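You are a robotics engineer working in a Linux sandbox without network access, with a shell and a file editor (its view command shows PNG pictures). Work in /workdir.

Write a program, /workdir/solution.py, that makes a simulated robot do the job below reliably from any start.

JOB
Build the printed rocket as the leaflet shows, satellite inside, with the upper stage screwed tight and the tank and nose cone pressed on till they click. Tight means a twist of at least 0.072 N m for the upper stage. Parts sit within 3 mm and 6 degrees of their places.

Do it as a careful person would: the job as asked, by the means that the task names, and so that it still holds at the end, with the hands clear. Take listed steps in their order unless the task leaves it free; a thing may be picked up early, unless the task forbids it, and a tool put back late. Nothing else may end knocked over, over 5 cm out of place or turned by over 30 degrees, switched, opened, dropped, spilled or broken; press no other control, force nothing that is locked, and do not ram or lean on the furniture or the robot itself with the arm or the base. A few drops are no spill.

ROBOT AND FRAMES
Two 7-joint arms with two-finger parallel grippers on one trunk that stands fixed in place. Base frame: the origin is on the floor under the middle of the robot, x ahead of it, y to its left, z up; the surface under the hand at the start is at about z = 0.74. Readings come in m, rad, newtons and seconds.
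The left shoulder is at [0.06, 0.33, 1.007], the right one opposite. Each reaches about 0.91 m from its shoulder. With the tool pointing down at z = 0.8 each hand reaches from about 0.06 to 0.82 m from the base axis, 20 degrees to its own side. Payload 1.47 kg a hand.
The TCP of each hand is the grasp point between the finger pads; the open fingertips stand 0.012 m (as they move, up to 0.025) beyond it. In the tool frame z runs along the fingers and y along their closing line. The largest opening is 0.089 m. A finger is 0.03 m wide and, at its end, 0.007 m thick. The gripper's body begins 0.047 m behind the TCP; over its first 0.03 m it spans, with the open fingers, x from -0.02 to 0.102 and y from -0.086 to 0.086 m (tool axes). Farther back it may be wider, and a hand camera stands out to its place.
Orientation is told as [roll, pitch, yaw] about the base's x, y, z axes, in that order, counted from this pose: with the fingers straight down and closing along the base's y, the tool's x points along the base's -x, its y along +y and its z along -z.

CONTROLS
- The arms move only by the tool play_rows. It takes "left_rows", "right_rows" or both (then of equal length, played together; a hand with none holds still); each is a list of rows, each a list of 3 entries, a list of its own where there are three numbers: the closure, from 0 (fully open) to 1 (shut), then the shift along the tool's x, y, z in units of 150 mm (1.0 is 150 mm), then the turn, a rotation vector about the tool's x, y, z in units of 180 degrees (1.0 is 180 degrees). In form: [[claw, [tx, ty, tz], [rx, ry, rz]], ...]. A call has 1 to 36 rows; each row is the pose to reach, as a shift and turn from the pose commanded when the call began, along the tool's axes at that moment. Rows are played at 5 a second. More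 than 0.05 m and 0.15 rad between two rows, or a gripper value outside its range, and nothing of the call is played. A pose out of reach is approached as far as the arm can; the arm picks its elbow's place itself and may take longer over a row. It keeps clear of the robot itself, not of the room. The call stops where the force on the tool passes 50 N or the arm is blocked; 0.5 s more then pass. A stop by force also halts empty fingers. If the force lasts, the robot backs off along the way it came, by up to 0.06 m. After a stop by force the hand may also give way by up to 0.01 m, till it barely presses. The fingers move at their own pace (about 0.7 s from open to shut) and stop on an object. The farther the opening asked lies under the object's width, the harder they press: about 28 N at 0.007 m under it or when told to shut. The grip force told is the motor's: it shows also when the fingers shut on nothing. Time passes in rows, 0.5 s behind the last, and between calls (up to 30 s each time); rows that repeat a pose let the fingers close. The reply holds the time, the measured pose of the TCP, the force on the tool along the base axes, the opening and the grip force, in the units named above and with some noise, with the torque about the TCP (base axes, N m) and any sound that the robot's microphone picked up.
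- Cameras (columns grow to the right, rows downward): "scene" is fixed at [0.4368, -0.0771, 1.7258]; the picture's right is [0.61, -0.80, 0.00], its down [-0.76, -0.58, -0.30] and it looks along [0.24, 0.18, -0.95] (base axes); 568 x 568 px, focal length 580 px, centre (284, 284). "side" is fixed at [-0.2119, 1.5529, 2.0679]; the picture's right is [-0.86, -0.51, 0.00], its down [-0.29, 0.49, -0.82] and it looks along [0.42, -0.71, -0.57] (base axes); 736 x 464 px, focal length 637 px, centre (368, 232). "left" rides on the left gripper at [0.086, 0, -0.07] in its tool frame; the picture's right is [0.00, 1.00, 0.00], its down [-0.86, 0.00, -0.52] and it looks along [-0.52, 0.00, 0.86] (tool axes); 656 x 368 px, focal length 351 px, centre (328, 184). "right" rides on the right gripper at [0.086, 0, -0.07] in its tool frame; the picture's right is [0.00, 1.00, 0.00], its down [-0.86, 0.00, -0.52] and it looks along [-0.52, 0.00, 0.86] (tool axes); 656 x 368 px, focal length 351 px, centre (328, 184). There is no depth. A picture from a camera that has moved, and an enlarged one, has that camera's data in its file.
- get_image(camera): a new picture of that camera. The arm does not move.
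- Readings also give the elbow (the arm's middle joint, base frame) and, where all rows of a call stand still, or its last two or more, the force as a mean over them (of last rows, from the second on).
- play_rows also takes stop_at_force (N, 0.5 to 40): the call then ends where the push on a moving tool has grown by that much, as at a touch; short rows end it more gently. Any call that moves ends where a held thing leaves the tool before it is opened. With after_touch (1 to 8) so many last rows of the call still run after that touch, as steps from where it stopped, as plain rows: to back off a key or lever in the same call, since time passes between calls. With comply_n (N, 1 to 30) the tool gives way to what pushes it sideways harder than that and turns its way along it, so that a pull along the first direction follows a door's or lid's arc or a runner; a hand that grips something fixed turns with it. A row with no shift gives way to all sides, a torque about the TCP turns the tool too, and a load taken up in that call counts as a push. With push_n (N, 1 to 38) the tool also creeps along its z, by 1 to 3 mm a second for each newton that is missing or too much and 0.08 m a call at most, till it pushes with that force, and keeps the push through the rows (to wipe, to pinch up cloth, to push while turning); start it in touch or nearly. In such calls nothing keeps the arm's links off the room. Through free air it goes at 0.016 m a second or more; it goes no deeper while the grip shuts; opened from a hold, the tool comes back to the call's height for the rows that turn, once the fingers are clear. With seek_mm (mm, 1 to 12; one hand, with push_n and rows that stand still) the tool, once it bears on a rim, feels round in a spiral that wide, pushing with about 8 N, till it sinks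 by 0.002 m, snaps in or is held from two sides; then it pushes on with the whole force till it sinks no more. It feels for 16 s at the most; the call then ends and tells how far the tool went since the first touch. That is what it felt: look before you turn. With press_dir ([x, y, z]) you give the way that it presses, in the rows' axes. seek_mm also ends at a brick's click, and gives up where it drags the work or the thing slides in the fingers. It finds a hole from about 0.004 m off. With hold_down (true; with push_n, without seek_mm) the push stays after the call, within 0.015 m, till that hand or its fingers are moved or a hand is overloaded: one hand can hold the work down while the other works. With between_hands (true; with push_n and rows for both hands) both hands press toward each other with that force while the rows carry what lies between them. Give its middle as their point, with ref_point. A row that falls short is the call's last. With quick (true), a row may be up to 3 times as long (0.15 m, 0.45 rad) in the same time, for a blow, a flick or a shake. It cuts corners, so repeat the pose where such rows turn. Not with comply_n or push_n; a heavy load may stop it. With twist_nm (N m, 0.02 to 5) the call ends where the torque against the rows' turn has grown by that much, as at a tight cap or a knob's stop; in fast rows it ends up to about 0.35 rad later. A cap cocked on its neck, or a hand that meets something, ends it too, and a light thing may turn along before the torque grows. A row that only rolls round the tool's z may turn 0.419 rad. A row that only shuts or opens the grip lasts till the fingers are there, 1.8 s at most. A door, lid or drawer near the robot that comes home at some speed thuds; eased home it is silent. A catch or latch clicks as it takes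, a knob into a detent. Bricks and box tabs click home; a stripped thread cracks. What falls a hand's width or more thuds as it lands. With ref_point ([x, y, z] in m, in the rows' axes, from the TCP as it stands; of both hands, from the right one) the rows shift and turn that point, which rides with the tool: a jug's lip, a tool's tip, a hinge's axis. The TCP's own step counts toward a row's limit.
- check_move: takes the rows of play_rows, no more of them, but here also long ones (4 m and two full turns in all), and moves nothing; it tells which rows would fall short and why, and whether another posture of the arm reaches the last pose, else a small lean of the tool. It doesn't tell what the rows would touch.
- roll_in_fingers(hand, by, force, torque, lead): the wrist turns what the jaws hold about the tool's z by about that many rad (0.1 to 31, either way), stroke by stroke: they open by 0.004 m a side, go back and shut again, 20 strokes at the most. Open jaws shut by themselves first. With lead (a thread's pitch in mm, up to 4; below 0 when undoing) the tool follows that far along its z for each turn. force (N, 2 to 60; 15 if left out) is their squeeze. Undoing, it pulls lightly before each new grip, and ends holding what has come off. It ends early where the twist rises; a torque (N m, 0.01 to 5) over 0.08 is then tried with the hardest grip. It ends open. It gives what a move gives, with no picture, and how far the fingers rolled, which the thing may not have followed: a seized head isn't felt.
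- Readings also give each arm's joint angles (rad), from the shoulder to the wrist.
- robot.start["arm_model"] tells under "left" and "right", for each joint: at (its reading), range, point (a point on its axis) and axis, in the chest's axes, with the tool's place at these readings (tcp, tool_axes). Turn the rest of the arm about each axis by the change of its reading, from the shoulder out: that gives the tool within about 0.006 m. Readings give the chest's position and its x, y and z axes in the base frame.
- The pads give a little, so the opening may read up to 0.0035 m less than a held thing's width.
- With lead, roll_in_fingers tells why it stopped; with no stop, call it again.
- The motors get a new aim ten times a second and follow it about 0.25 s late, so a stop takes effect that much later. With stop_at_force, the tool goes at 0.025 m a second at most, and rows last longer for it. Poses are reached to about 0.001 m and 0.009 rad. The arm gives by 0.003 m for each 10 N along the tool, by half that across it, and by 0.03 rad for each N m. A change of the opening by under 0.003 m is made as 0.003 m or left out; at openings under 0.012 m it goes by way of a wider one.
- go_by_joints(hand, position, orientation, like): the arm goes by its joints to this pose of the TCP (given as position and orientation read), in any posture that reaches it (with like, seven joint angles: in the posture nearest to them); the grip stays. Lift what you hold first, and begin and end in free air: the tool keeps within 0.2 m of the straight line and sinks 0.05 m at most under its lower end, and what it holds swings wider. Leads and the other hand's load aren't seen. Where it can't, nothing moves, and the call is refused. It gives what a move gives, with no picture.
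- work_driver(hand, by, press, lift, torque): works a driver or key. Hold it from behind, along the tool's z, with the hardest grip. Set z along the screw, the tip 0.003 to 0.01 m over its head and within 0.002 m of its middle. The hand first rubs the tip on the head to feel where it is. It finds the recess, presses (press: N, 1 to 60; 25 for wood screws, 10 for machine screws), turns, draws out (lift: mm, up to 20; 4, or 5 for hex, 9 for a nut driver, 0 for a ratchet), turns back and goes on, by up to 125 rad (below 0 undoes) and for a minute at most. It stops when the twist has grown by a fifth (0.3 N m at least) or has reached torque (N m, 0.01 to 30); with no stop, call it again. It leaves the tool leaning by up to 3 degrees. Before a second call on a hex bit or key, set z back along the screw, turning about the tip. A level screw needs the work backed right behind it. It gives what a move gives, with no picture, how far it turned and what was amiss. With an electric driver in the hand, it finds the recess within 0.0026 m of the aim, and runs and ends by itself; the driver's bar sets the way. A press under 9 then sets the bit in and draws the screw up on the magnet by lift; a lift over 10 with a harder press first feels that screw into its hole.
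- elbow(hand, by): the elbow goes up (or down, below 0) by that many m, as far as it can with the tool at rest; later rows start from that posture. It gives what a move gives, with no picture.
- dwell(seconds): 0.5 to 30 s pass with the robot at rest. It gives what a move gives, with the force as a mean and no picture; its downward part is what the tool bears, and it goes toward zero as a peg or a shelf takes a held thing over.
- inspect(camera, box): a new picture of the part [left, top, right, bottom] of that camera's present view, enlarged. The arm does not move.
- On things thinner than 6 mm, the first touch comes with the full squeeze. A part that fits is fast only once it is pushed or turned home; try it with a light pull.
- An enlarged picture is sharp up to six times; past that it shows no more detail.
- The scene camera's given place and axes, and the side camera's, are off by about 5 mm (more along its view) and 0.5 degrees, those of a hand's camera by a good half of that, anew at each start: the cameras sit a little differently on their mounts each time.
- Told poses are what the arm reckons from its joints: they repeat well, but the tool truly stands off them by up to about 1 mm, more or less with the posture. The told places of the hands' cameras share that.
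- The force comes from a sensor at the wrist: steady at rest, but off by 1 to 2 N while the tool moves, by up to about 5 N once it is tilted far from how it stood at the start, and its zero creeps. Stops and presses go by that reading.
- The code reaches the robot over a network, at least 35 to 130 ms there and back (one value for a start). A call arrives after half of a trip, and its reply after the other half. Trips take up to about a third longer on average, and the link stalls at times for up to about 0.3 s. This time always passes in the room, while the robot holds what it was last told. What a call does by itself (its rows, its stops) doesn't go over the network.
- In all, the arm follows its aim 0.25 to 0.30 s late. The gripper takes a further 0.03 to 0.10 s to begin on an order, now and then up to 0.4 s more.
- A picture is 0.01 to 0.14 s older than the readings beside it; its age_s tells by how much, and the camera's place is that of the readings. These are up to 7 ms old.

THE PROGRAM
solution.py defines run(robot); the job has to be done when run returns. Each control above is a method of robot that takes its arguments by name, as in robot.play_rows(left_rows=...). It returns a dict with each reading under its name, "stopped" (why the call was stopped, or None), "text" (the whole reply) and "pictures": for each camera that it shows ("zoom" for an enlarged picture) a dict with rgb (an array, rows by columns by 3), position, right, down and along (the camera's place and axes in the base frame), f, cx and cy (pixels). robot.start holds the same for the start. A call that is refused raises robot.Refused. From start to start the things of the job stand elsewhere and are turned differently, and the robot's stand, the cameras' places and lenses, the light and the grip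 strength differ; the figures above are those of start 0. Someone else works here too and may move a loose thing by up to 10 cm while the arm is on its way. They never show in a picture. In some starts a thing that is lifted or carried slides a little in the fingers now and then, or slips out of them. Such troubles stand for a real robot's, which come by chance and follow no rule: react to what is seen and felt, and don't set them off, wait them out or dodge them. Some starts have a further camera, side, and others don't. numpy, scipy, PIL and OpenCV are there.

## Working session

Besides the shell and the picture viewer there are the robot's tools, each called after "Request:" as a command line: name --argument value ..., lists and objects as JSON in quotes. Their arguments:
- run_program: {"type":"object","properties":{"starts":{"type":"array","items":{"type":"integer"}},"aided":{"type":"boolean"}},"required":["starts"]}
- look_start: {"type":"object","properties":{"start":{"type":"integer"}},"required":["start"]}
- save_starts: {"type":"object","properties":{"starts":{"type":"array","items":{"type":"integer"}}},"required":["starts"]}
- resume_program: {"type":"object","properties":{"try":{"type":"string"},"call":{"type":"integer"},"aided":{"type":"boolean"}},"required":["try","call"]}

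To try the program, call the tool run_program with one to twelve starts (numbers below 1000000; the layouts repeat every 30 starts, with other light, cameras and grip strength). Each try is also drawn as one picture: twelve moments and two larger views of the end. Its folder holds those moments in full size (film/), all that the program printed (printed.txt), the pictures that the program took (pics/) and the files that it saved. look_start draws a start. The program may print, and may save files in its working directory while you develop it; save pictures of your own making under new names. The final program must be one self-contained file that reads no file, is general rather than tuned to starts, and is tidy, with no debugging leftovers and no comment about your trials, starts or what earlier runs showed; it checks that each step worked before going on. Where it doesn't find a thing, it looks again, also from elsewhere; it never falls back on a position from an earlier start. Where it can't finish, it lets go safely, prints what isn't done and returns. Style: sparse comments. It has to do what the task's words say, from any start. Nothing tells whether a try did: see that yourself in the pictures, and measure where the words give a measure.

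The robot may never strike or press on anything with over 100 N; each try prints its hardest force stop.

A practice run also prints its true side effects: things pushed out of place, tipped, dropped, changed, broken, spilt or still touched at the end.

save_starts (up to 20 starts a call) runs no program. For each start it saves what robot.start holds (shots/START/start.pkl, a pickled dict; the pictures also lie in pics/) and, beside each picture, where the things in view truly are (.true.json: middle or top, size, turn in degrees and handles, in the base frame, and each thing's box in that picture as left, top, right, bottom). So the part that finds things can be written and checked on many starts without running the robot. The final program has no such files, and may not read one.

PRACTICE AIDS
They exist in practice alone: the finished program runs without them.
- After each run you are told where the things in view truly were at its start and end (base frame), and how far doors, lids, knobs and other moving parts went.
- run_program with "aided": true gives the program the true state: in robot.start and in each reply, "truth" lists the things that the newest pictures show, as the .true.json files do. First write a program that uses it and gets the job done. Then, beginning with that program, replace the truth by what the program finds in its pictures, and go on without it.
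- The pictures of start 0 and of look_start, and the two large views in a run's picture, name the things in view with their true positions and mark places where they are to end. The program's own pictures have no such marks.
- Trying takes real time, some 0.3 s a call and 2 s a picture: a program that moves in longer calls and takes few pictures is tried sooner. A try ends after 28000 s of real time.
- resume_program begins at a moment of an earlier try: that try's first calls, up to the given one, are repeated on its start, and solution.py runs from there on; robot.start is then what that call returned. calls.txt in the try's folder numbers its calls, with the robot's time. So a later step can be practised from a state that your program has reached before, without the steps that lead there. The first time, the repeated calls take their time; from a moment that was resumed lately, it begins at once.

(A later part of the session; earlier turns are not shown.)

```bash
cd /workdir; cat src/s3_vision.py
```

```text
# ---------------------------------------------------------------- vision

def ramp(x, low, high):
    return np.clip((x - low) / (high - low), 0, 1)


class View:
    """A picture with its camera. `blockers` are (mesh, pose) pairs that may hide things."""

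    def __init__(self, picture, correction=np.eye(4), blockers=()):
        self.T = frame(picture['position'], [picture[k] for k in ('right', 'down', 'along')]) @ correction
        self.f, self.centre = float(picture['f']), np.array([picture['cx'], picture['cy']]) - 0.5
        self.rgb = np.asarray(picture['rgb'], np.float32) + 4
        self.size = np.array(self.rgb.shape[1::-1])
        self.tone = cv2.GaussianBlur(np.sqrt(self.rgb), (0, 0), 0.9)
        self.grain = np.median(norm(self.tone[:, 2:] - self.tone[:, :-2])) / 2
        self.blockers = list(blockers)

    @cached_property
    def colours(self):
        """How much each pixel looks like each colour of the kit."""
        r, g, b = np.log(cv2.GaussianBlur(self.rgb, (0, 0), 0.7)).transpose(2, 0, 1)
        light, warmth = b - np.median(b), r - b - np.percentile(r - b, 70)
        plain = ramp(np.abs(r - b - 0.2), 0.7, 0.5)
        return {'red': ramp(r - g, 0.5, 0.8) * ramp(g - b, 0.7, 0.45),
                'orange': ramp(r - g, 0.4, 0.6) * ramp(g - b, 0.45, 0.7),
                'yellow': ramp(r - g, 0.6, 0.45) * ramp(g - b, 0.7, 1.0),
                'blue': ramp(b - r, 0.3, 0.6),
                'white': ramp(light, 0.1, 0.35) * plain,
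                'black': ramp(light, -0.4, -0.7) * plain,
                'grey': ramp(warmth, -0.1, -0.2) * ramp(np.abs(light + 0.15), 0.6, 0.4) * plain}

    @cached_property
    def ridges(self):
        """Sharp edges as two channels that tell their direction, modulo a half turn. Soft shadows drop out."""
        dy, dx = np.gradient(self.tone, axis=(0, 1))
        doubled = ((dx + 1j * dy) ** 2).sum(axis=2)
        slope = np.sqrt(np.abs(doubled)).astype(np.float32)
        sharp = slope - cv2.morphologyEx(slope, cv2.MORPH_OPEN, np.ones((5, 5)))
        doubled *= ramp(sharp, self.grain, self.grain + 0.3) / (slope ** 2 + 1e-9)
        return np.dstack([doubled.real, doubled.imag]).astype(np.float32)

    def stain(self, kind):
        return np.max([self.colours[c] for c in kind.colours], axis=0).astype(np.float32)

    def pixels(self, local):
        return local[..., :2] / np.maximum(local[..., 2:], 0.005) * self.f + self.centre

    def project(self, points):
        return self.pixels(apply(inv(self.T), points))

    def shows(self, px, margin=3):
        return ((px > margin) & (px < self.size - 1 - margin)).all(axis=-1)

    def scale(self, point):
        """Pixels per metre at a point."""
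        return self.f / max(0.02, apply(inv(self.T), point)[2])

    def window(self, point, radius):
        """The box of pixels, shaped like the picture, that holds a ball around a point."""
        half = np.minimum(max(31, radius * self.scale(point)) * self.size / self.size[1], self.size / 2)
        px = np.clip(self.project(point), half, self.size - half)
        return [int(v) for v in np.r_[px - half, px + half]]

    def ground(self, px, z):
        ray = self.T[:3, :3] @ np.r_[(px - self.centre) / self.f, 1]
        return self.T[:3, 3] + ray * (z - self.T[2, 3]) / min(ray[2], -1e-3)

    def silhouette(self, points, T):
        return cv2.convexHull(self.project(apply(T, points)).astype(np.float32))[:, 0]

    def outline(self, mesh, T, density, others=()):
        """Visible edge points of a mesh (in its own frame) and their normals in the picture."""
        M = inv(self.T) @ T
        edges = mesh.outline(inv(M)[:3, 3])
        a, b = self.pixels(apply(M, mesh.vertices))[edges.T]
        length = norm(b - a) * ((np.maximum(a, b) > 0) & (np.minimum(a, b) < self.size)).all(axis=1) + 1e-9
        ends = np.cumsum(length)
        spacing = max(min(150, mesh.radius * self.scale(apply(T, mesh.middle))) / density, ends[-1] / 3000)
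        s = np.arange(spacing / 2, ends[-1], spacing)
        k = np.searchsorted(ends, s)
        t = ((ends[k] - s) / length[k])[:, None]
        points = mesh.vertices[edges[k, 0]] * t + mesh.vertices[edges[k, 1]] * (1 - t)
        normals = (b - a)[k, ::-1] * (-1, 1) / length[k, None]
        local = apply(M, points)
        seen = self.shows(self.pixels(local)) & (local[:, 2] > 0.02)
        for other, U in [(mesh, T), *self.blockers, *others]:
            seen[seen] = ~other.hides(inv(self.T) @ U, local[seen])
        return points[seen], normals[seen]

    def sees_most_of(self, mesh, T):
        local = apply(inv(self.T) @ T, mesh.points[::5])
        seen = self.shows(self.pixels(local))
        for other, U in self.blockers:
            seen &= ~other.hides(inv(self.T) @ U, local)
        return seen.mean() > 0.8

    def edges(self, px, normals, reach):
        """Distance along each normal to the nearest clear edge, and how clear that edge is."""
        s = np.arange(-int(2 * reach) - 5, int(2 * reach) + 6)
        grid, along = px[:, None] + s[:, None] * normals[:, None], normals[:, None, ::-1] * (-1, 1)
        profile = np.mean([cv2.remap(self.tone, (grid + o * along).astype(np.float32), None, cv2.INTER_LINEAR,
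                                     borderMode=cv2.BORDER_REPLICATE) for o in range(-2, 3)], axis=0)
        slope = norm(profile[:, 2:] - profile[:, :-2]) / 2
        left, mid, right, s = slope[:, 2:-4], slope[:, 3:-3], slope[:, 4:-2], s[4:-4]
        sharp = mid - np.minimum(slope[:, :-6], slope[:, 6:])
        clear = ramp(sharp, self.grain, self.grain + 0.2 + 0.05 * reach) * (mid >= right) * (mid > left)
        best = np.arange(len(px)), (clear * np.exp(-0.5 * (s / reach) ** 2)).argmax(axis=1)
        between = 0.5 * (left - right)[best] / np.minimum((left - 2 * mid + right)[best], -1e-6)
        return s[best[1]] + np.clip(between, -0.5, 0.5), clear[best]


def agreement(view, mesh, T, others=(), tolerance=0.25 * MM):
    """For each visible edge point of a mesh, how well the picture bears it out (0 to 1)."""
    points, normals = view.outline(mesh, T, 45, others)
    if len(points) < 25:
        return np.zeros(25)
    slack = max(0.7, tolerance * view.scale(apply(T, mesh.middle)))
    offset, clear = view.edges(view.project(apply(T, points)), normals, slack)
    return ramp(clear, 0, 0.6) * np.exp(-0.5 * (offset / slack) ** 2)


def fit(view, mesh, T, spread, axes=np.eye(3), others=(), reach=3 * MM, expected=None):
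    """Refines a pose on the picture's edges.

    `spread` tells how far the pose may be from the expected one: mm along and degrees about `axes`.
    """
    expected = T if expected is None else expected
    pivot = pose(apply(expected, mesh.middle), axes)
    stiffness = 1 / (np.asarray(spread) * np.repeat([MM, DEG], 3)) ** 2
    scale = view.scale(pivot[:3, 3])
    finest = max(1.0, 0.25 * MM * scale)
    for step in range(12):
        within = max(finest, reach * scale * 0.7 ** step)
        points, normals = view.outline(mesh, T, 50, others)
        if len(points) < 25:
            break
        M = inv(view.T) @ pivot
        arms = apply(inv(pivot) @ T, points)
        local = apply(M, arms)
        offset, clear = view.edges(view.pixels(local), normals, within)
        slope = np.c_[normals, -(normals * local[:, :2]).sum(1) / local[:, 2]] * view.f / local[:, 2:] @ M[:3, :3]
        J = np.c_[slope, np.cross(arms, slope)]
        weight = clear / (1 + (offset / (0.6 * within)) ** 2) / within ** 2
        drift = to_twist(inv(pivot) @ T @ inv(expected) @ pivot)
        change = np.linalg.solve(J.T @ (J * weight[:, None]) + np.diag(stiffness),
                                 J.T @ (weight * offset) - stiffness * drift)
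        T = pivot @ from_twist(change) @ inv(pivot) @ T
    return T


def match(view, mesh, poses, reach, stain, others=()):
    """Slides each pose across the picture; returns (score, pose) pairs, the best first."""
    middle = apply(poses[0], mesh.middle)
    cell = np.clip(mesh.radius / 32, 0.7 * MM, 2.5 * MM)
    zoom, half, play = 1 / (cell * view.scale(middle)), int(1.3 * mesh.radius / cell) + 4, int(reach / cell) + 1
    origin = view.project(middle)
    ridges = cv2.GaussianBlur(view.ridges, (0, 0), 1 / zoom) * np.hypot(1, 0.7 / zoom)
    features = cv2.warpAffine(np.dstack([ridges, stain]),
                              np.c_[np.eye(2) * zoom, half + play - origin * zoom], (2 * (half + play) + 1,) * 2)
    found = []
    for T in poses:
        points, normals = view.outline(mesh, T, 20, others)
        if len(points) < 15:
            continue
        template = np.zeros((2 * half + 1, 2 * half + 1, 3), np.float32)
        u, v = np.clip(np.round((view.project(apply(T, points)) - origin) * zoom + half), 0, 2 * half).astype(int).T
        wanted = (normals @ (1, 1j)) ** 2 / len(points)
        np.add.at(template[..., :2], (v, u), np.c_[wanted.real, wanted.imag])
        hull = np.round((view.silhouette(mesh.vertices, T) - origin) * zoom + half).astype(np.int32)
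        inside = cv2.fillConvexPoly(np.zeros(template.shape[:2], np.float32), hull, 1)
        around = cv2.dilate(inside, np.ones((7, 7))) - inside
        template[..., 2] = 0.5 * (inside / max(1, inside.sum()) - around / max(1, around.sum()))
        _, score, _, place = cv2.minMaxLoc(cv2.matchTemplate(features.astype(np.float32), template, cv2.TM_CCORR))
        centre = apply(T, mesh.middle)
        moved = view.ground(view.project(centre) + (np.array(place) - play) / zoom, centre[2]) - centre
        found.append((score, pose(moved) @ T))
    return sorted(found, key=lambda f: -f[0])


def best_spin(view, mesh, T, others=()):
    return max((T @ turn(EZ, a) for a in np.arange(-90, 90, 4) * DEG),
               key=lambda U: (agreement(view, mesh, U, others, 0.6 * MM) - 0.4).sum())


def set_on(point, mesh, T):
    """The pose shifted so that the mesh rests on a point of the floor."""
    return pose(point - np.r_[apply(T, mesh.middle)[:2], apply(T, mesh.vertices)[:, 2].min()]) @ T


def resting_poses(kind, rest, point):
    yaws = [0] if abs(rest[2, 2]) > 0.99 else np.arange(0, 360, 12)
    yaws = {TRAY: np.arange(0, 180, 4), FIN: np.arange(0, 360, 10), BOOSTER: np.arange(0, 360, 12)}.get(kind, yaws)
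    return [set_on(point, kind.mesh, turn(EZ, yaw * DEG) @ rest) for yaw in yaws]


def settle(view, kind, T, others=(), level=2.0, mesh=None):
    """Fits a resting thing from a close guess; `level` tells how well its height is known (mm)."""
    mesh, tilt = mesh or kind.mesh, 0.2 * level if abs(T[2, 2]) > 0.995 else 4
    spread = (10, 10, level, tilt, tilt, 15)
    T = fit(view, mesh, T, spread, others=others, reach=np.clip(mesh.radius / 20, 2.5 * MM, 5 * MM))
    if mesh in (STAND.mesh, TANK.mesh):
        T = fit(view, mesh, best_spin(view, mesh, T, others), spread, others=others, reach=1.5 * MM)
    return Thing(kind, T, agreement(view, mesh, T, others).mean(), mesh)


def contrast(view, thing, stain):
    """How much more of its colour there is inside a thing's outline than around it."""
    hull = view.silhouette(thing.mesh.vertices, thing.T)
    inside = cv2.fillConvexPoly(np.zeros(stain.shape, np.uint8), np.round(hull).astype(np.int32), 1)
    around = cv2.dilate(inside, np.ones((9, 9))) - cv2.dilate(inside, np.ones((3, 3)))
    return (stain * inside).sum() / max(inside.sum(), cv2.contourArea(hull), 1) - cv2.mean(stain, around)[0]


def identify(view, kind, point, others, stain):
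    """The likeliest pose of a thing near a point of the floor, with its score."""
    guesses = [guess for rest in kind.rests for guess in
               match(view, kind.mesh, resting_poses(kind, rest, point), 0.8 * kind.mesh.radius, stain, others)[:2]]
    top = max([score for score, _ in guesses], default=0)
    things = [settle(view, kind, T, others) for score, T in guesses if score > max(0.45, 0.8 * top)]
    rated = [(t.quality + 0.4 * min(0.6, contrast(view, t, stain)) + 0.1 * (t.tilt < 0.1), t) for t in things]
    return max(rated, key=lambda pair: pair[0], default=(0, None))


def detect(view, counts, area, floor, known=()):
    """Finds up to so many things of each kind within an area (x0, x1, y0, y1) of the table."""
    rays = np.dstack([*np.meshgrid(*[(np.arange(n) - c) / view.f for n, c in zip(view.size, view.centre)]),
                      np.ones(view.size[::-1])]) @ view.T[:3, :3].T
    x, y, _ = (view.T[:3, 3] + rays * (TABLE + 0.03 - view.T[2, 3]) / np.minimum(rays[..., 2:], -1e-3)).transpose(2, 0, 1)
    free = ((x > area[0]) & (x < area[1]) & (y > area[2]) & (y < area[3])).astype(np.float32)
    others, found = [(thing.mesh, thing.T) for thing in known], []

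    def blank(image, thing):
        for shell in thing.mesh.shells[thing.kind is STAND:]:
            cv2.fillConvexPoly(image, np.round(view.silhouette(np.concatenate(shell.rings) * MM, thing.T)).astype(np.int32), 0)

    for thing in known:
        blank(free, thing)
    scale = view.scale(view.ground(view.size / 2, TABLE))
    for kind, count in counts.items():
        stain, radius, rated = view.stain(kind), kind.mesh.radius * scale, []
        left, surround = stain * free, cv2.blur(stain, (int(3 * radius),) * 2)
        edged = ramp(cv2.blur(norm(view.ridges) * free, (int(radius) + 1,) * 2) * radius, 0, 3) if kind is not TRAY else 1
        for _ in range(count + 4 if count else 0):
            _, strength, _, px = cv2.minMaxLoc((cv2.blur(left, (int(0.5 * radius) + 1,) * 2) - surround) * edged)
            if strength < (0.15 if kind in (FIN, BOOSTER, UPPER) else 0.3) or sum(score > 0.9 for score, _ in rated) == count:
                break
            cv2.circle(left, px, int(0.7 * radius), 0, -1)
            point = view.ground(np.array(px), TABLE + kind.mesh.middle[2])
            score, thing = identify(view, kind, np.r_[point[:2], floor(point)], others, stain)
            if score > 0.75 and all(norm(thing.middle - t.middle) > 0.6 * kind.mesh.radius for _, t in rated):
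                blank(left, thing)
                rated.append((score, thing))
        for _, thing in sorted(rated, key=lambda pair: -pair[0])[:count]:
            found.append(thing)
            if kind is not TRAY:
                others.append((thing.mesh, thing.T))
                blank(free, thing)
    return found


def mount_error(views, sightings):
    """A hand camera's offset on its mount, from poses of the stand as seen from several sides."""
    points = STAND.mesh.vertices[::25]
    first = sightings[0]

    def residuals(x):
        stand = pose((first[0, 3] + x[6], first[1, 3] + x[7], TABLE)) @ turn(EZ, bearing(first[:3, 0]) + x[8])
        misses = [apply(view.T @ from_twist(x[:6]) @ inv(view.T) @ T @ turn(EZ, np.pi * (T[:3, 0] @ first[:3, 0] < 0)), points)
                  - apply(stand, points) for view, T in zip(views, sightings)]
        return np.r_[np.ravel(misses) / MM, x[:3] / (4 * MM), x[3:6] / (0.4 * DEG)]

    return from_twist(least_squares(residuals, np.zeros(9), x_scale=MM).x[:6])
```

```bash
cd /workdir; cat src/s4_arm.py src/s5_plan.py
```

```text
# ---------------------------------------------------------------- arms

DOWN = pose(axes=np.diag([-1.0, 1.0, -1.0]))
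OPEN = 0.0888


class Setback(Exception):
    """A step did not work out; the robot is fit to go on."""


def fingertip(width):
    """How far the fingertips stand beyond the TCP; they swing forward as they close."""
    return np.sqrt(0.055 ** 2 - (width / 2 - 0.009) ** 2) - 0.030


@lru_cache(None)
def gripper(width_mm):
    """Boxes (x0, x1, y0, y1, z0, z1 in mm) around the hand, those of the fingers first."""
    half, tip = width_mm / 2, fingertip(width_mm * MM) / MM
    finger = [(16, half, half + 7, tip - 40, tip), (9, half, half + 14, tip - 42, tip - 9),
              (14, half, half + 19, -55, tip - 40), (7, half, half + 32, -75, tip - 49),
              (7, half, 54 + 0.39 * width_mm, -75, tip - 60)]
    return [(-x, x, *sorted((s * y0, s * y1)), z0, z1) for x, y0, y1, z0, z1 in finger for s in (1, -1)] + [
        (-28, 28, -53, 53, -100, -47), (-39, 39, -53, 53, -200, -85),
        (30, 114, -13, 13, -130, -67), (-59, -30, -18, 18, -121, -83)]


@lru_cache(None)
def finger_mesh(width_mm):
    return Mesh(*[block(*box) for box in gripper(width_mm)[:6]])


@lru_cache(None)
def gripper_points(width_mm):
    grids = [product(*[np.linspace(a, b, int((b - a) / 9) + 2) for a, b in np.reshape(box, (3, 2))])
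             for box in gripper(width_mm)]
    return np.array([point for grid in grids for point in grid]) * MM


class Chain:
    """One arm's kinematics, from the model that the robot tells."""

    def __init__(self, model, chest):
        self.at, self.limits = np.array(model['at']), np.array(model['range'])
        self.points = apply(chest, model['point'])
        self.axes = np.array([unit(a) for a in model['axis']]) @ chest[:3, :3].T
        self.tool = chest @ frame(model['tcp'], model['tool_axes'])
        self.shoulder = self.points[0]
        self.side = np.sign(self.shoulder[1])

    def forward(self, q):
        """The tool's pose, and each joint's place and axis."""
        R, t = np.eye(3), np.zeros(3)
        points, axes = np.empty((7, 3)), np.empty((7, 3))
        for i, step in enumerate(rot(self.axes * (q - self.at)[:, None])):
            points[i], axes[i] = R @ self.points[i] + t, R @ self.axes[i]
            R = R @ step
            t = points[i] - R @ self.points[i]
        return pose(t, R) @ self.tool, points, axes

    def solve(self, T, seed):
        """Joint angles for a pose, with the third joint left as in the seed; None if out of range."""
        q, free = np.array(seed, float), [0, 1, 3, 4, 5, 6]
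        for _ in range(25):
            now, points, axes = self.forward(q)
            error = np.r_[T[:3, 3] - now[:3, 3], 0.3 * rotvec(T[:3, :3] @ now[:3, :3].T)]
            if np.abs(error).max() < 2e-4:
                q = wrap(q)
                margin = min((q - self.limits[:, 0]).min(), (self.limits[:, 1] - q).min())
                return q if margin > 0.1 and q[3] > 0.6 else None
            J = np.c_[np.cross(axes, now[:3, 3] - points), 0.3 * axes][free].T
            step = J.T @ np.linalg.solve(J @ J.T + 1e-4 * np.eye(6), error)
            q[free] += step / max(1.0, np.abs(step).max() / 0.6)
        return None

    def postures(self, T):
        """Elbow-up postures that reach a pose, the plainest first."""
        wrist = apply(T, (0, 0, -0.247)) - self.shoulder
        if not 0.18 < norm(wrist) < 0.73:
            return
        for swivel in (0.0, -0.6, 0.6, -1.1, 1.1):
            seed = np.array([-self.side * bearing(wrist), 0.5, swivel, 1.6, 0, 1.1, 0])
            seed[6] = -self.side * bearing(self.forward(seed)[0][:3, :3].T @ T[:3, 0])
            q = self.solve(T, seed)
            if q is not None:
                yield q

    def reaches(self, *poses):
        """A posture for the first pose from which the others are a short move away, or None."""
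        for q in self.postures(poses[0]):
            rest = [self.solve(T, q) for T in poses[1:]]
            if all(other is not None and np.abs(other - q).max() < 1.0 for other in rest):
                return q
        return None


class Arm:
    def __init__(self, robot, readings, name):
        self.robot, self.readings, self.name = robot, readings, name
        self.chain = Chain(readings['arm_model'][name], frame(readings['chest position'], readings['chest axes']))
        self.aim, self.claw = self.T, 0.0
        self.lens = View(robot.start['pictures'][name])
        self.mount = inv(self.T) @ self.lens.T
        self.correction, self.calibrated = np.eye(4), False
        self.load, self.grasp, self.grip_width = None, None, 0.0
        self.parked, self.clicked = False, False

    def reading(self, what):
        return np.array(self.readings[f'{self.name}_{what}'], float)

    @property
    def T(self):
        axes = Rotation.from_euler('xyz', self.reading('orientation')).as_matrix()
        return pose(self.reading('position'), axes) @ DOWN

    @property
    def joints(self):
        return self.reading('joint angles')

    @property
    def width(self):
        return float(np.clip(self.reading('width'), 0, OPEN))

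    @property
    def holding(self):
        return self.load is not None and self.width > 0.45 * self.grip_width

    @property
    def held(self):
        """The load as a thing in the room. `grasp` is the tool's pose in the load's frame."""
        return Thing(self.load, self.T @ inv(self.grasp))

    def call(self, control, **arguments):
        try:
            reply = getattr(self.robot, control)(**arguments)
        except self.robot.Refused as refusal:
            raise Setback(f'{control} was refused: {refusal}') from refusal
        self.readings.update({k: v for k, v in reply.items() if k.startswith(('left_', 'right_'))})
        self.clicked |= any(sound in str(reply.get('heard')) for sound in ('snap', 'click'))
        return reply

    def arrived(self, reply, target):
        """Keeps track of the commanded pose, from which rows are counted, and of the load."""
        self.parked = False
        miss = to_twist(inv(target) @ self.T)
        self.aim = self.T if reply['stopped'] or norm(miss[:3]) > 3 * MM else target @ from_twist(miss / 2)
        if self.load and not self.holding:
            kind, self.load = self.load, None
            raise Setback(f'the {kind.name} slipped out of the fingers')
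        return reply

    def glide(self, target, step=0.03, rest=0, **options):
        """Moves the tool in a straight line, `step` metres a row."""
        twist = to_twist(inv(self.aim) @ target)
        count = int(min(36 - rest, max(norm(twist[:3]) / step, norm(twist[3:]) / 0.12) + 0.999)) or 1
        rows = [[self.claw, list(twist[:3] * k / count / 0.15), list(twist[3:] * k / count / np.pi)]
                for k in [*range(1, count + 1), *[count] * rest]]
        return self.arrived(self.call('play_rows', **{f'{self.name}_rows': rows}, **options), target)

    def rise(self, height, **options):
        return self.glide(shift(z=height) @ self.aim, **options)

    def swing_to(self, q):
        target = self.chain.forward(q)[0]
        orientation = Rotation.from_matrix((target @ DOWN)[:3, :3]).as_euler('xyz')
        return self.arrived(self.call('go_by_joints', hand=self.name, position=list(target[:3, 3]),
                                      orientation=list(orientation), like=list(q)), target)

    def set_width(self, width):
        self.claw = float(np.clip(1 - width / OPEN, 0, 1))
        return self.call('play_rows', **{f'{self.name}_rows': [[self.claw, [0, 0, 0], [0, 0, 0]]]})

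    def look(self, point=None, radius=0.0):
        """A picture from the hand's camera, enlarged around a point if one is given."""
        if point is None:
            picture = self.call('get_image', camera=self.name)['pictures'][self.name]
        else:
            self.lens.T = self.T @ self.mount @ self.correction
            picture = self.call('inspect', camera=self.name, box=self.lens.window(point, radius))['pictures']['zoom']
        return View(picture, self.correction, [(finger_mesh(round(self.width / MM)), self.T)])
# ---------------------------------------------------------------- planning

def floor_level(things, points):
    """The height of the table, tray floor or stand's foot under points."""
    level = np.full(np.shape(points)[:-1], TABLE)
    for thing in things:
        if thing.kind in (TRAY, STAND):
            local = np.abs(apply(inv(thing.T), points)[..., :2])
            on = (local < (0.12, 0.11)).all(axis=-1) if thing.kind is TRAY else norm(local) < 0.065
            level = np.where(on, TABLE + (TRAY_FLOOR if thing.kind is TRAY else 11 * MM), level)
    return level


class Space:
    """What a hand has to keep clear of: things, the floor, and the leaflet leaning back behind the trays."""

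    def __init__(self, things, back, extra=()):
        self.things, self.back, self.extra = things, back, extra
        self.points = np.concatenate([[(9, 9, 9)], *[apply(t.T, t.mesh.points) for t in things], *extra])
        self.tree = cKDTree(self.points)

    def above_floor(self, points):
        return (points[:, 2] - floor_level(self.things, points)).min()

    def before_leaflet(self, points):
        return ((self.back - points[:, 0]) * np.cos(28 * DEG) + (points[:, 2] - TABLE) * np.sin(28 * DEG)).min()

    def hand_gaps(self, T, width):
        """The hand's distance from the nearest obstacle and from the floor."""
        boxes = np.reshape(gripper(round(width / MM)), (-1, 3, 2)) * MM
        corners = apply(T, boxes[:, range(3), list(product((0, 1), repeat=3))].reshape(-1, 3))
        local = apply(inv(T), self.points[norm(self.points - apply(T, (0, 0, -0.06))) < 0.16])[:, None]
        outside = np.maximum(np.maximum(boxes[..., 0] - local, local - boxes[..., 1]), 0)
        nearest = np.sqrt((outside ** 2).sum(axis=2).min(initial=1.0))
        return min(nearest, self.before_leaflet(corners)), self.above_floor(corners)

    def load_gap(self, mesh, T):
        points = apply(T, mesh.points[::3])
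        return min(self.tree.query(points, distance_upper_bound=0.05)[0].min(),
                   self.above_floor(points), self.before_leaflet(points))

    def gap(self, arm, q, width):
        """The least clearance of arm, hand and load in a posture."""
        T, joints, _ = arm.chain.forward(q)
        limb = np.r_[np.linspace(joints[3], joints[5], 8), np.linspace(joints[5], joints[6], 4)]
        gaps = [self.tree.query(limb)[0].min(), self.above_floor(limb), self.before_leaflet(limb)]
        gaps = [min(gaps) - 0.065, *self.hand_gaps(T, width)]
        return min(gaps + [self.load_gap(arm.load.mesh, T @ inv(arm.grasp))] if arm.load else gaps)


def raised(chain, q, z):
    """The posture with the tool lifted to a height, drawn in toward the shoulder where it has to be."""
    T = chain.forward(q)[0]
    if T[2, 3] > z - 5 * MM:
        return q
    inward = unit((chain.shoulder - T[:3, 3]) * (1, 1, 0))
    for draw in np.arange(0, 0.15, 0.02):
        lifted = chain.solve(pose(inward * draw + EZ * (z - T[2, 3])) @ T, q)
        if lifted is not None and np.abs(lifted - q).max() < 1.5:
            return lifted
    return q


def route(arm, goal, space, margin=12 * MM):
    """Postures that lead to a goal posture over the lowest clear path, or None."""
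    start, width = arm.joints, arm.width
    ends = [(arm.chain.forward(q)[0][:3, 3], space.gap(arm, q, width)) for q in (start, goal)]

    def clear(q):
        here = arm.chain.forward(q)[0][:3, 3]
        needed = min(margin, *[0.7 * gap + 0.1 * norm((here - place)[:2]) for place, gap in ends])
        return space.gap(arm, q, width) >= needed

    low = min(place[2] for place, _ in ends)
    for lift in (0, 0.02, 0.04, 0.06, 0.09, 0.12, 0.16, 0.2, 0.25):
        path = [start, raised(arm.chain, start, low + lift), raised(arm.chain, goal, low + lift), goal]
        legs = [(a, b) for a, b in zip(path, path[1:]) if a is not b]
        if all(clear(q) for a, b in legs for q in np.linspace(a, b, int(norm((b - a)[:6]) * 30 + abs(b - a)[6] * 7) + 3)[1:-1]):
            return [b for _, b in legs]
    return None


Grasp = namedtuple('Grasp', 'cost G hold opening')


def grasp_poses(holds):
    for hold in holds:
        for spin, pitch in product(hold.spins, hold.pitches):
            yield hold, (pose(np.array(hold.point) * MM) @ turn(EZ, spin * DEG) @ DOWN @ turn(EY, pitch * DEG)
                         @ shift(z=hold.depth * MM - fingertip(hold.width * MM)))


def grasps(arm, thing, holds, space, down):
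    """Grasps of a thing that have room for the hand and point about `down`, the most convenient first."""
    options = []
    for hold, G in grasp_poses(holds):
        T = thing.T @ G
        tilt = angle_between(T[:3, 2], down)
        for spare in (14 * MM, 7 * MM) if tilt < 36 * DEG else ():
            opening = hold.width * MM + spare
            gap, height = space.hand_gaps(T, opening)
            if gap > 1.2 * MM and height > -1.5 * MM:
                gap = min(gap, *[space.hand_gaps(T @ shift(z=-back), opening)[0] for back in (0.02, 0.045)])
                outward = unit((T[:3, 3] - arm.chain.shoulder)[:2])
                cost = (tilt / (12 * DEG) + 8 * MM / (gap + 0.1 * MM) + 4 * MM / spare
                        + 0.4 * apart(T, arm.T)[1] + 2 * ramp(-T[:2, 0] @ outward, 0.7, 1))
                if gap > 1.2 * MM:
                    options.append(Grasp(cost, G, hold, opening))
    return sorted(options, key=lambda grasp: grasp.cost)


def choose_grasp(arm, thing, holds, space, usable, down=-EZ):
    """A grasp that is usable for what follows, and the posture from which the hand comes in; or None."""
    whole, alone = Space([*space.things, thing], space.back, space.extra), Space([thing], 9)
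    for grasp in grasps(arm, thing, holds, space, down)[:60]:
        T = thing.T @ grasp.G
        hovers = (T @ shift(z=-back) for back in np.arange(0.04, 0.11, 0.01))
        hover = next((H for H in hovers if min(*whole.hand_gaps(H, grasp.opening), alone.hand_gaps(H, 0)[0]) > 12 * MM), None)
        q = None if hover is None else arm.chain.reaches(hover, T, shift(z=0.025) @ T)
        if q is not None and whole.gap(arm, q, grasp.opening) > 8 * MM and usable(arm, grasp.G, grasp.hold.width * MM):
            return grasp, q
    return None
```

```bash
cd /workdir; cat src/s6_job.py src/s7_hands.py
```

```text
# ---------------------------------------------------------------- the workplace

SEARCH_ORDER = (TANK, CONE, FIN, SATELLITE, UPPER, BOOSTER, COLLAR)


class Workplace:
    """Knows what is where, and moves the hands among it."""

    def __init__(self, robot):
        readings = dict(robot.start)
        self.arms = [Arm(robot, readings, name) for name in ('left', 'right')]
        self.trays, self.loose, self.rocket, self.mounted = [], [], None, []
        self.back, self.site = 0.9, np.array([0.42, 0.0, TABLE])
        self.scene_offset, self.stale = np.zeros(3), True

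    def other(self, arm):
        return self.arms[arm is self.arms[0]]

    def nearer_arm(self, point):
        return self.arms[int(point[1] < 0)]

    @property
    def things(self):
        return self.loose + [self.rocket] if self.rocket else self.loose

    def space(self, arm, without=None):
        things, other = [t for t in self.trays + self.things if t is not without], self.other(arm)
        if other.parked:
            return Space(things, self.back)
        load = [apply(other.held.T, other.load.mesh.points)] if other.load and without is None else []
        return Space(things, self.back, [apply(other.T, gripper_points(round(other.width / MM))), *load])

    def around(self, thing):
        """The things that may hide a thing from a camera."""
        near = self.things + [arm.held for arm in self.arms if arm.load]
        return [(t.mesh, t.T) for t in near if 1e-6 < norm(t.middle - thing.middle) < 0.25]

    def floor(self, point):
        return float(floor_level(self.trays + self.things, point))

    # ------------------------------------------------------------ moving about

    def travel(self, arm, goal):
        path = route(arm, goal, self.space(arm))
        if path is None:
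            raise Setback('found no clear way')
        for q in path:
            if np.abs(q - arm.joints).max() < 0.3 and abs(q[2] - arm.joints[2]) < 0.1:
                reply = arm.glide(arm.chain.forward(q)[0])
            else:
                reply = arm.swing_to(q)
            if reply['stopped']:
                raise Setback(f'stopped on the way: {reply["stopped"]}')

    def park(self, arm):
        if not arm.parked:
            side = arm.chain.side
            self.travel(arm, next(arm.chain.postures(shift(0.33, 0.55 * side, 1.02) @ turn(EZ, -1.2 * side) @ DOWN)))
            arm.parked = True

    def view_from_above(self, point, distance, avoid=()):
        """Brings an empty hand's camera over a point, from a side other than those to avoid; returns the arm."""
        arm = self.nearer_arm(point)
        arm = self.other(arm) if arm.load else arm
        self.park(self.other(arm))
        space, options = self.space(arm), []
        for yaw, pitch in product(range(0, 360, 30), (16, 0)):
            T = turn(EZ, yaw * DEG) @ DOWN @ turn(EY, pitch * DEG)
            camera = T @ arm.mount
            T[:3, 3] = point - distance * camera[:3, 2] - camera[:3, 3]
            q = next(arm.chain.postures(T), None)
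            if q is not None and all(apart(T, U)[1] > 1.0 for U in avoid):
                options.append((np.abs(q - arm.joints).max() + 3 * abs(q[2]) - pitch / 16, q))
        for _, q in sorted(options, key=lambda option: option[0]):
            if space.gap(arm, q, arm.width) > 0.03:
                self.travel(arm, q)
                return arm
        return None

    def views_of(self, point, distance, sides=2):
        """Pictures of a point from several sides, each taken when it is asked for."""
        tried = []
        while len(tried) < sides and (arm := self.view_from_above(point, distance, tried)):
            tried.append(arm.T)
            yield arm.look()

    # ------------------------------------------------------------ finding things

    def scene(self, whole=None, point=None, radius=0.0):
        """The scene camera's picture, or a part of the whole one, enlarged."""
        if whole is None:
            picture = self.arms[0].call('get_image', camera='scene')['pictures']['scene']
        else:
            box = whole.window(point, radius)
            picture = self.arms[0].call('inspect', camera='scene', box=box)['pictures']['zoom']
        return View({**picture, 'position': picture['position'] + self.scene_offset})

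    def missing(self):
        placed = [kind for kind, _ in self.mounted] + [t.kind for t in self.loose] + [arm.load for arm in self.arms]
        return {kind: KIT[kind] - placed.count(kind) for kind in SEARCH_ORDER if KIT[kind] > placed.count(kind)}

    def gather(self, view, point, radius):
        """Adds the missing parts that a picture shows around a point."""
        area = point[0] - radius, min(point[0] + radius, self.back + 0.01), point[1] - radius, point[1] + radius
        self.loose += detect(view, self.missing(), area, self.floor, self.things)

    def survey(self):
        """Finds everything anew in the scene camera, with the arms out of its way."""
        for arm in self.arms:
            self.park(arm)
        whole, area = self.scene(), (0.25, 0.9, -0.55, 0.55)
        self.trays = detect(whole, {TRAY: 2}, area, lambda point: TABLE) or self.trays
        if self.rocket is None:
            self.rocket = next(iter(detect(whole, {STAND: 1}, area, lambda point: TABLE)), None)
        if self.trays and not self.mounted:
            xs = np.concatenate([apply(t.T, t.mesh.vertices)[:, 0] for t in self.trays])
            self.back = max(xs.max(), self.rocket.T[0, 3] + 0.065 if self.rocket else 0)
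            self.site[0] = np.clip(xs.min() - 0.115, 0.39, 0.47)
        self.loose, self.stale = [], False
        tiles = [self.site + (x, y, 0) for x, y in product((-0.02, 0.24), (0, 0.24, -0.24, 0.46, -0.46))]
        for point in [tray.middle for tray in self.trays] + tiles:
            if self.missing() and whole.shows(whole.project(point), -50):
                self.gather(self.scene(whole, point, 0.18), point, 0.14)

    def search(self, kind):
        """Looks for the missing parts of a kind: with the scene camera, then with the hands' from two sides."""
        if self.stale:
            self.survey()
        places = sorted((t.middle for t in self.trays), key=lambda p: -p[1] if kind in (FIN, BOOSTER) else p[1])
        for place in places + [self.site + (x, y, 0) for x, y in product((0, 0.22), (0, 0.25, -0.25))]:
            views = self.views_of(place, 0.3)
            while kind in self.missing() and (view := next(views, None)):
                self.gather(view, place, 0.16)

    def refind(self, view, thing, reach, level=0.7, yaws=(0,)):
        """Brings a resting thing's pose up to date if a picture shows it near the known one."""
        others, T = self.around(thing), thing.T
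        floor = TABLE if thing.kind is STAND else self.floor(thing.middle)
        if abs(apply(T, thing.mesh.vertices)[:, 2].min() - floor) < 8 * MM:
            T = swing(T[:3, 2], EZ) @ T if thing.tilt < 4 * DEG else T
            T = set_on(np.r_[thing.middle[:2], floor], thing.mesh, T)
        poses = [turned_about(thing.middle, turn(EZ, yaw * DEG), T) for yaw in yaws]
        for _, T in match(view, thing.mesh, poses, reach, view.stain(thing.kind), others)[:2]:
            seen = settle(view, thing.kind, T, others, level, thing.mesh)
            if seen.quality > 0.5:
                thing.T, thing.quality = seen.T, seen.quality
                return True
        return False

    def lose(self, thing):
        self.loose = [t for t in self.loose if t is not thing]
        self.rocket = None if thing is self.rocket else self.rocket
# ---------------------------------------------------------------- taking hold

class Hands(Workplace):
    """Picks, passes and carries. `usable(arm, G, width)` tells whether a grasp will do for what follows."""

    def plan_pick(self, arm, thing, usable):
        def passable(giver, G, width):
            return self.plan_pass(giver, thing.kind, G, width, usable) is not None

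        space = Space([t for t in self.trays + self.things if t is not thing], self.back)
        for holds, test in ((thing.kind.holds, usable), (thing.kind.passes, passable)):
            for hand in (arm, self.other(arm)):
                if choice := choose_grasp(hand, thing, holds, space, test):
                    return hand, *choice
        raise Setback(f'found no way to take the {thing.kind.name}')

    def pick(self, thing, usable):
        """Grips a resting thing and lifts it clear; returns the arm."""
        arm, looked = self.nearer_arm(thing.middle), False
        for _ in range(5):
            arm, grasp, q = self.plan_pick(arm, thing, usable)
            distance, angle = apart(arm.chain.forward(q)[0], arm.T)
            if looked and distance < 11 * MM and angle < 15 * DEG:
                break
            self.park(self.other(arm))
            arm.set_width(grasp.opening)
            self.travel(arm, q)
            view, looked = arm.look(), True
            if not self.refind(view, thing, 30 * MM, 0.7 if arm.calibrated else 4.0):
                self.lose(thing)
                raise Setback(f'the {thing.kind.name} is no longer where it was')
            for near in self.loose:
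                if near is not thing and norm(near.middle - thing.middle) < 0.1 and view.sees_most_of(near.mesh, near.T):
                    self.refind(view, near, 12 * MM)
        else:
            raise Setback(f'the {thing.kind.name} keeps moving')
        self.lose(thing)
        self.grip(arm, thing, grasp)
        space = self.space(arm)
        lift = next((h for h in np.arange(0.02, 0.09, 0.01) if space.load_gap(thing.mesh, shift(z=h) @ thing.T) > 12 * MM), 0.09)
        if arm.rise(lift, step=5 * MM, stop_at_force=30 if thing.kind is STAND else 8)['stopped']:
            self.release(arm)
            raise Setback(f'the {thing.kind.name} is stuck')
        return arm

    def grip(self, arm, thing, grasp):
        """Comes in from the hovering pose, feeling for anything in the way, and shuts the fingers."""
        target = thing.T @ grasp.G
        if abs(arm.width - grasp.opening) > 3 * MM:
            arm.set_width(grasp.opening)
        hover = target @ shift(z=apply(inv(target), arm.T[:3, 3])[2])
        if apart(hover, arm.T)[0] > 2 * MM or apart(hover, arm.T)[1] > 2 * DEG:
            arm.glide(hover)
        arm.glide(target, step=5 * MM, stop_at_force=5)
        if apply(inv(target), arm.T[:3, 3])[2] > -3 * MM:
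            arm.set_width(0)
            if abs(arm.width - grasp.hold.width * MM) < min(4.5 * MM, 0.7 * grasp.hold.width * MM):
                off_centre = apply(inv(arm.T) @ thing.T, np.array(grasp.hold.point) * MM)[1]
                arm.load, arm.grip_width = thing.kind, arm.width
                arm.grasp = inv(thing.T) @ arm.T @ shift(y=off_centre)
                return
            arm.set_width(grasp.opening)
        arm.glide(hover)
        raise Setback(f'missed the {thing.kind.name}')

    def release(self, arm):
        arm.load = None
        if arm.width < arm.grip_width + 8 * MM:
            arm.set_width(arm.grip_width + 12 * MM)
        arm.glide(arm.aim @ shift(z=-0.05))

    def measure_load(self, arm, view):
        """Finds how the load sits in the fingers, where it may have slid or swung."""
        held, axes = arm.held, arm.T[:3, :3]
        others = self.around(held)

        def rated(guess, spread, reach, penalty):
            T = fit(view, held.mesh, guess, spread, axes, others, reach)
            return agreement(view, held.mesh, T, others).mean() - penalty, T

        loose = (5, 0.5, 5, 1, 8, 3)
        fits = [rated(held.T, (0.4, 0.4, 0.4, 0.5, 1, 1), 1.5 * MM, 0), rated(held.T, loose, 4 * MM, 0.04)]
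        if max(quality for quality, _ in fits) < 0.55:
            pinch = arm.T @ shift(z=fingertip(arm.width) - 5 * MM)
            fits += [rated(pinch @ shift(x * MM, 0, z * MM) @ turn(EY, pitch * DEG) @ inv(pinch) @ held.T, loose, 4 * MM, 0.06)
                     for (x, z), pitch in product(((0, 0), (7, 0), (-7, 0), (0, 9)), (0, -14, 14, -28, 28))]
        quality, T = max(fits, key=lambda pair: pair[0])
        if quality < 0.4:
            raise Setback(f'cannot see how the {held.kind.name} sits in the fingers')
        if not held.kind.period:
            T = pose(T[:3, 3]) @ swing(held.T[:3, 2], T[:3, 2]) @ pose(axes=held.T[:3, :3])
        arm.grasp = inv(T) @ arm.T
        return quality

    # ------------------------------------------------------------ from hand to hand

    def plan_pass(self, giver, kind, G, width, usable):
        """A posture in which a part held with grasp G points its top at the other hand, or None."""
        taker, side = self.other(giver), giver.chain.side
        room = Space(self.trays + self.things, self.back)
        half = angle_between(G[:3, 2], -EZ) / 2
        tool = max((turn(EX, -side * half) @ turn(EZ, a * DEG) @ DOWN for a in range(0, 360, 30)),
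                   key=lambda T: 0.02 * T[0, 0] - side * (T @ inv(G))[1, 2])
        spots = [(0.16, 0, 0.14), (0.16, 0, 0.19), (0.11, 0, 0.26), (0, 0, 0.33)]
        for spot, lean in product(spots, (20, 0)):
            T = pose(self.site + spot) @ turn(EY, -lean * DEG) @ tool
            thing, q = Thing(kind, T @ inv(G)), giver.chain.reaches(T, T @ shift(z=-0.05))
            if q is None or min(room.gap(giver, q, width), room.load_gap(kind.mesh, thing.T)) < 0.025:
                continue
            space = Space(room.things, self.back, [apply(T, gripper_points(round(width / MM)))])
            if choose_grasp(taker, thing, kind.holds, space, usable, -thing.T[:3, 2]):
                return q
        return None

    def pass_over(self, giver, usable):
        """Lets the other hand take the load by its top; returns that arm."""
        taker, kind = self.other(giver), giver.load
        self.measure_load(giver, giver.look(giver.held.middle, 0.05))
        q = self.plan_pass(giver, kind, giver.grasp, giver.grip_width, usable)
        if q is None:
            raise Setback(f'found no way to pass the {kind.name} over')
        self.travel(giver, q)
        self.measure_load(giver, giver.look(giver.held.middle, 0.05))
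        thing = giver.held
        for looks in range(4):
            choice = choose_grasp(taker, thing, kind.holds, self.space(taker, thing), usable, -thing.T[:3, 2])
            if choice is None:
                raise Setback(f'found no way to take the {kind.name} over')
            grasp, q = choice
            distance, angle = apart(taker.chain.forward(q)[0], taker.T)
            if looks and distance < 15 * MM and angle < 15 * DEG:
                break
            taker.set_width(grasp.opening)
            self.travel(taker, q)
            view, fingers = taker.look(), [(finger_mesh(round(giver.width / MM)), giver.T)]
            thing.T = fit(view, kind.mesh, thing.T, (2, 2, 2, 2, 2, 4), others=fingers)
            if kind is TANK:
                thing.T = fit(view, kind.mesh, best_spin(view, kind.mesh, thing.T, fingers), (1, 1, 1, 1, 1, 4), others=fingers)
            giver.grasp = inv(thing.T) @ giver.T
        self.grip(taker, thing, grasp)
        self.release(giver)
        self.park(giver)
        return taker

    # ------------------------------------------------------------ carrying

    def reachable_places(self, arm, G, width, places, hover, space):
        """Those places where the hand has room, each with its cost and the posture that hovers over it."""
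        for place in places:
            T = place @ G
            gap, height = space.hand_gaps(T, width + 12 * MM)
            q = arm.chain.reaches(place @ hover @ G, T) if gap > 1 * MM and height > -1.5 * MM else None
            if q is not None:
                yield (np.abs(q - arm.joints).max() + 3 * abs(q[2]) + 3 * ramp(abs(q[6]), 2.2, 3) + 20 * MM / gap), place, q

    def carry(self, arm, places, hover):
        """Lets the load hover over the most convenient of several places; returns that place."""
        self.park(self.other(arm))
        options = list(self.reachable_places(arm, arm.grasp, arm.grip_width, places, hover, self.space(arm)))
        if not options:
            raise Setback(f'cannot reach a place for the {arm.load.name}')
        _, place, q = min(options, key=lambda option: option[0])
        self.travel(arm, q)
        return place

    def set_down(self, arm, points, yaws=range(0, 360, 30)):
        """Sets the load down on the first free one of several points: upright if it is held so, else as it hangs."""
        kind, space = arm.load, self.space(arm)
        rest = np.eye(4) if arm.grasp[2, 2] < -0.7 else DOWN @ inv(arm.grasp)
        free = [p for p in points if space.tree.query(p + EZ * 0.015)[0] > kind.mesh.radius + 0.015]
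        places = [set_on(p, kind.mesh, turn(EZ, yaw * DEG) @ rest) for p in free[:1] for yaw in yaws]
        places = [shift(z=max(0, -space.hand_gaps(T @ arm.grasp, arm.grip_width)[1])) @ T for T in places]
        place = self.carry(arm, places, pose(0.02 * rest[2, :3]))
        arm.glide(shift(z=-8 * MM) @ place @ arm.grasp, step=2 * MM, stop_at_force=8 if kind is STAND else 3)
        thing = arm.held
        self.release(arm)
        return thing

    def put_aside(self, arm):
        points = [self.site + (x, arm.chain.side * y, 0) for y, x in product((0.2, 0.28, 0.36), (0, -0.06))]
        thing = self.set_down(arm, points)
        if thing.kind is STAND:
            self.rocket = thing
        else:
            self.loose.append(thing)
```

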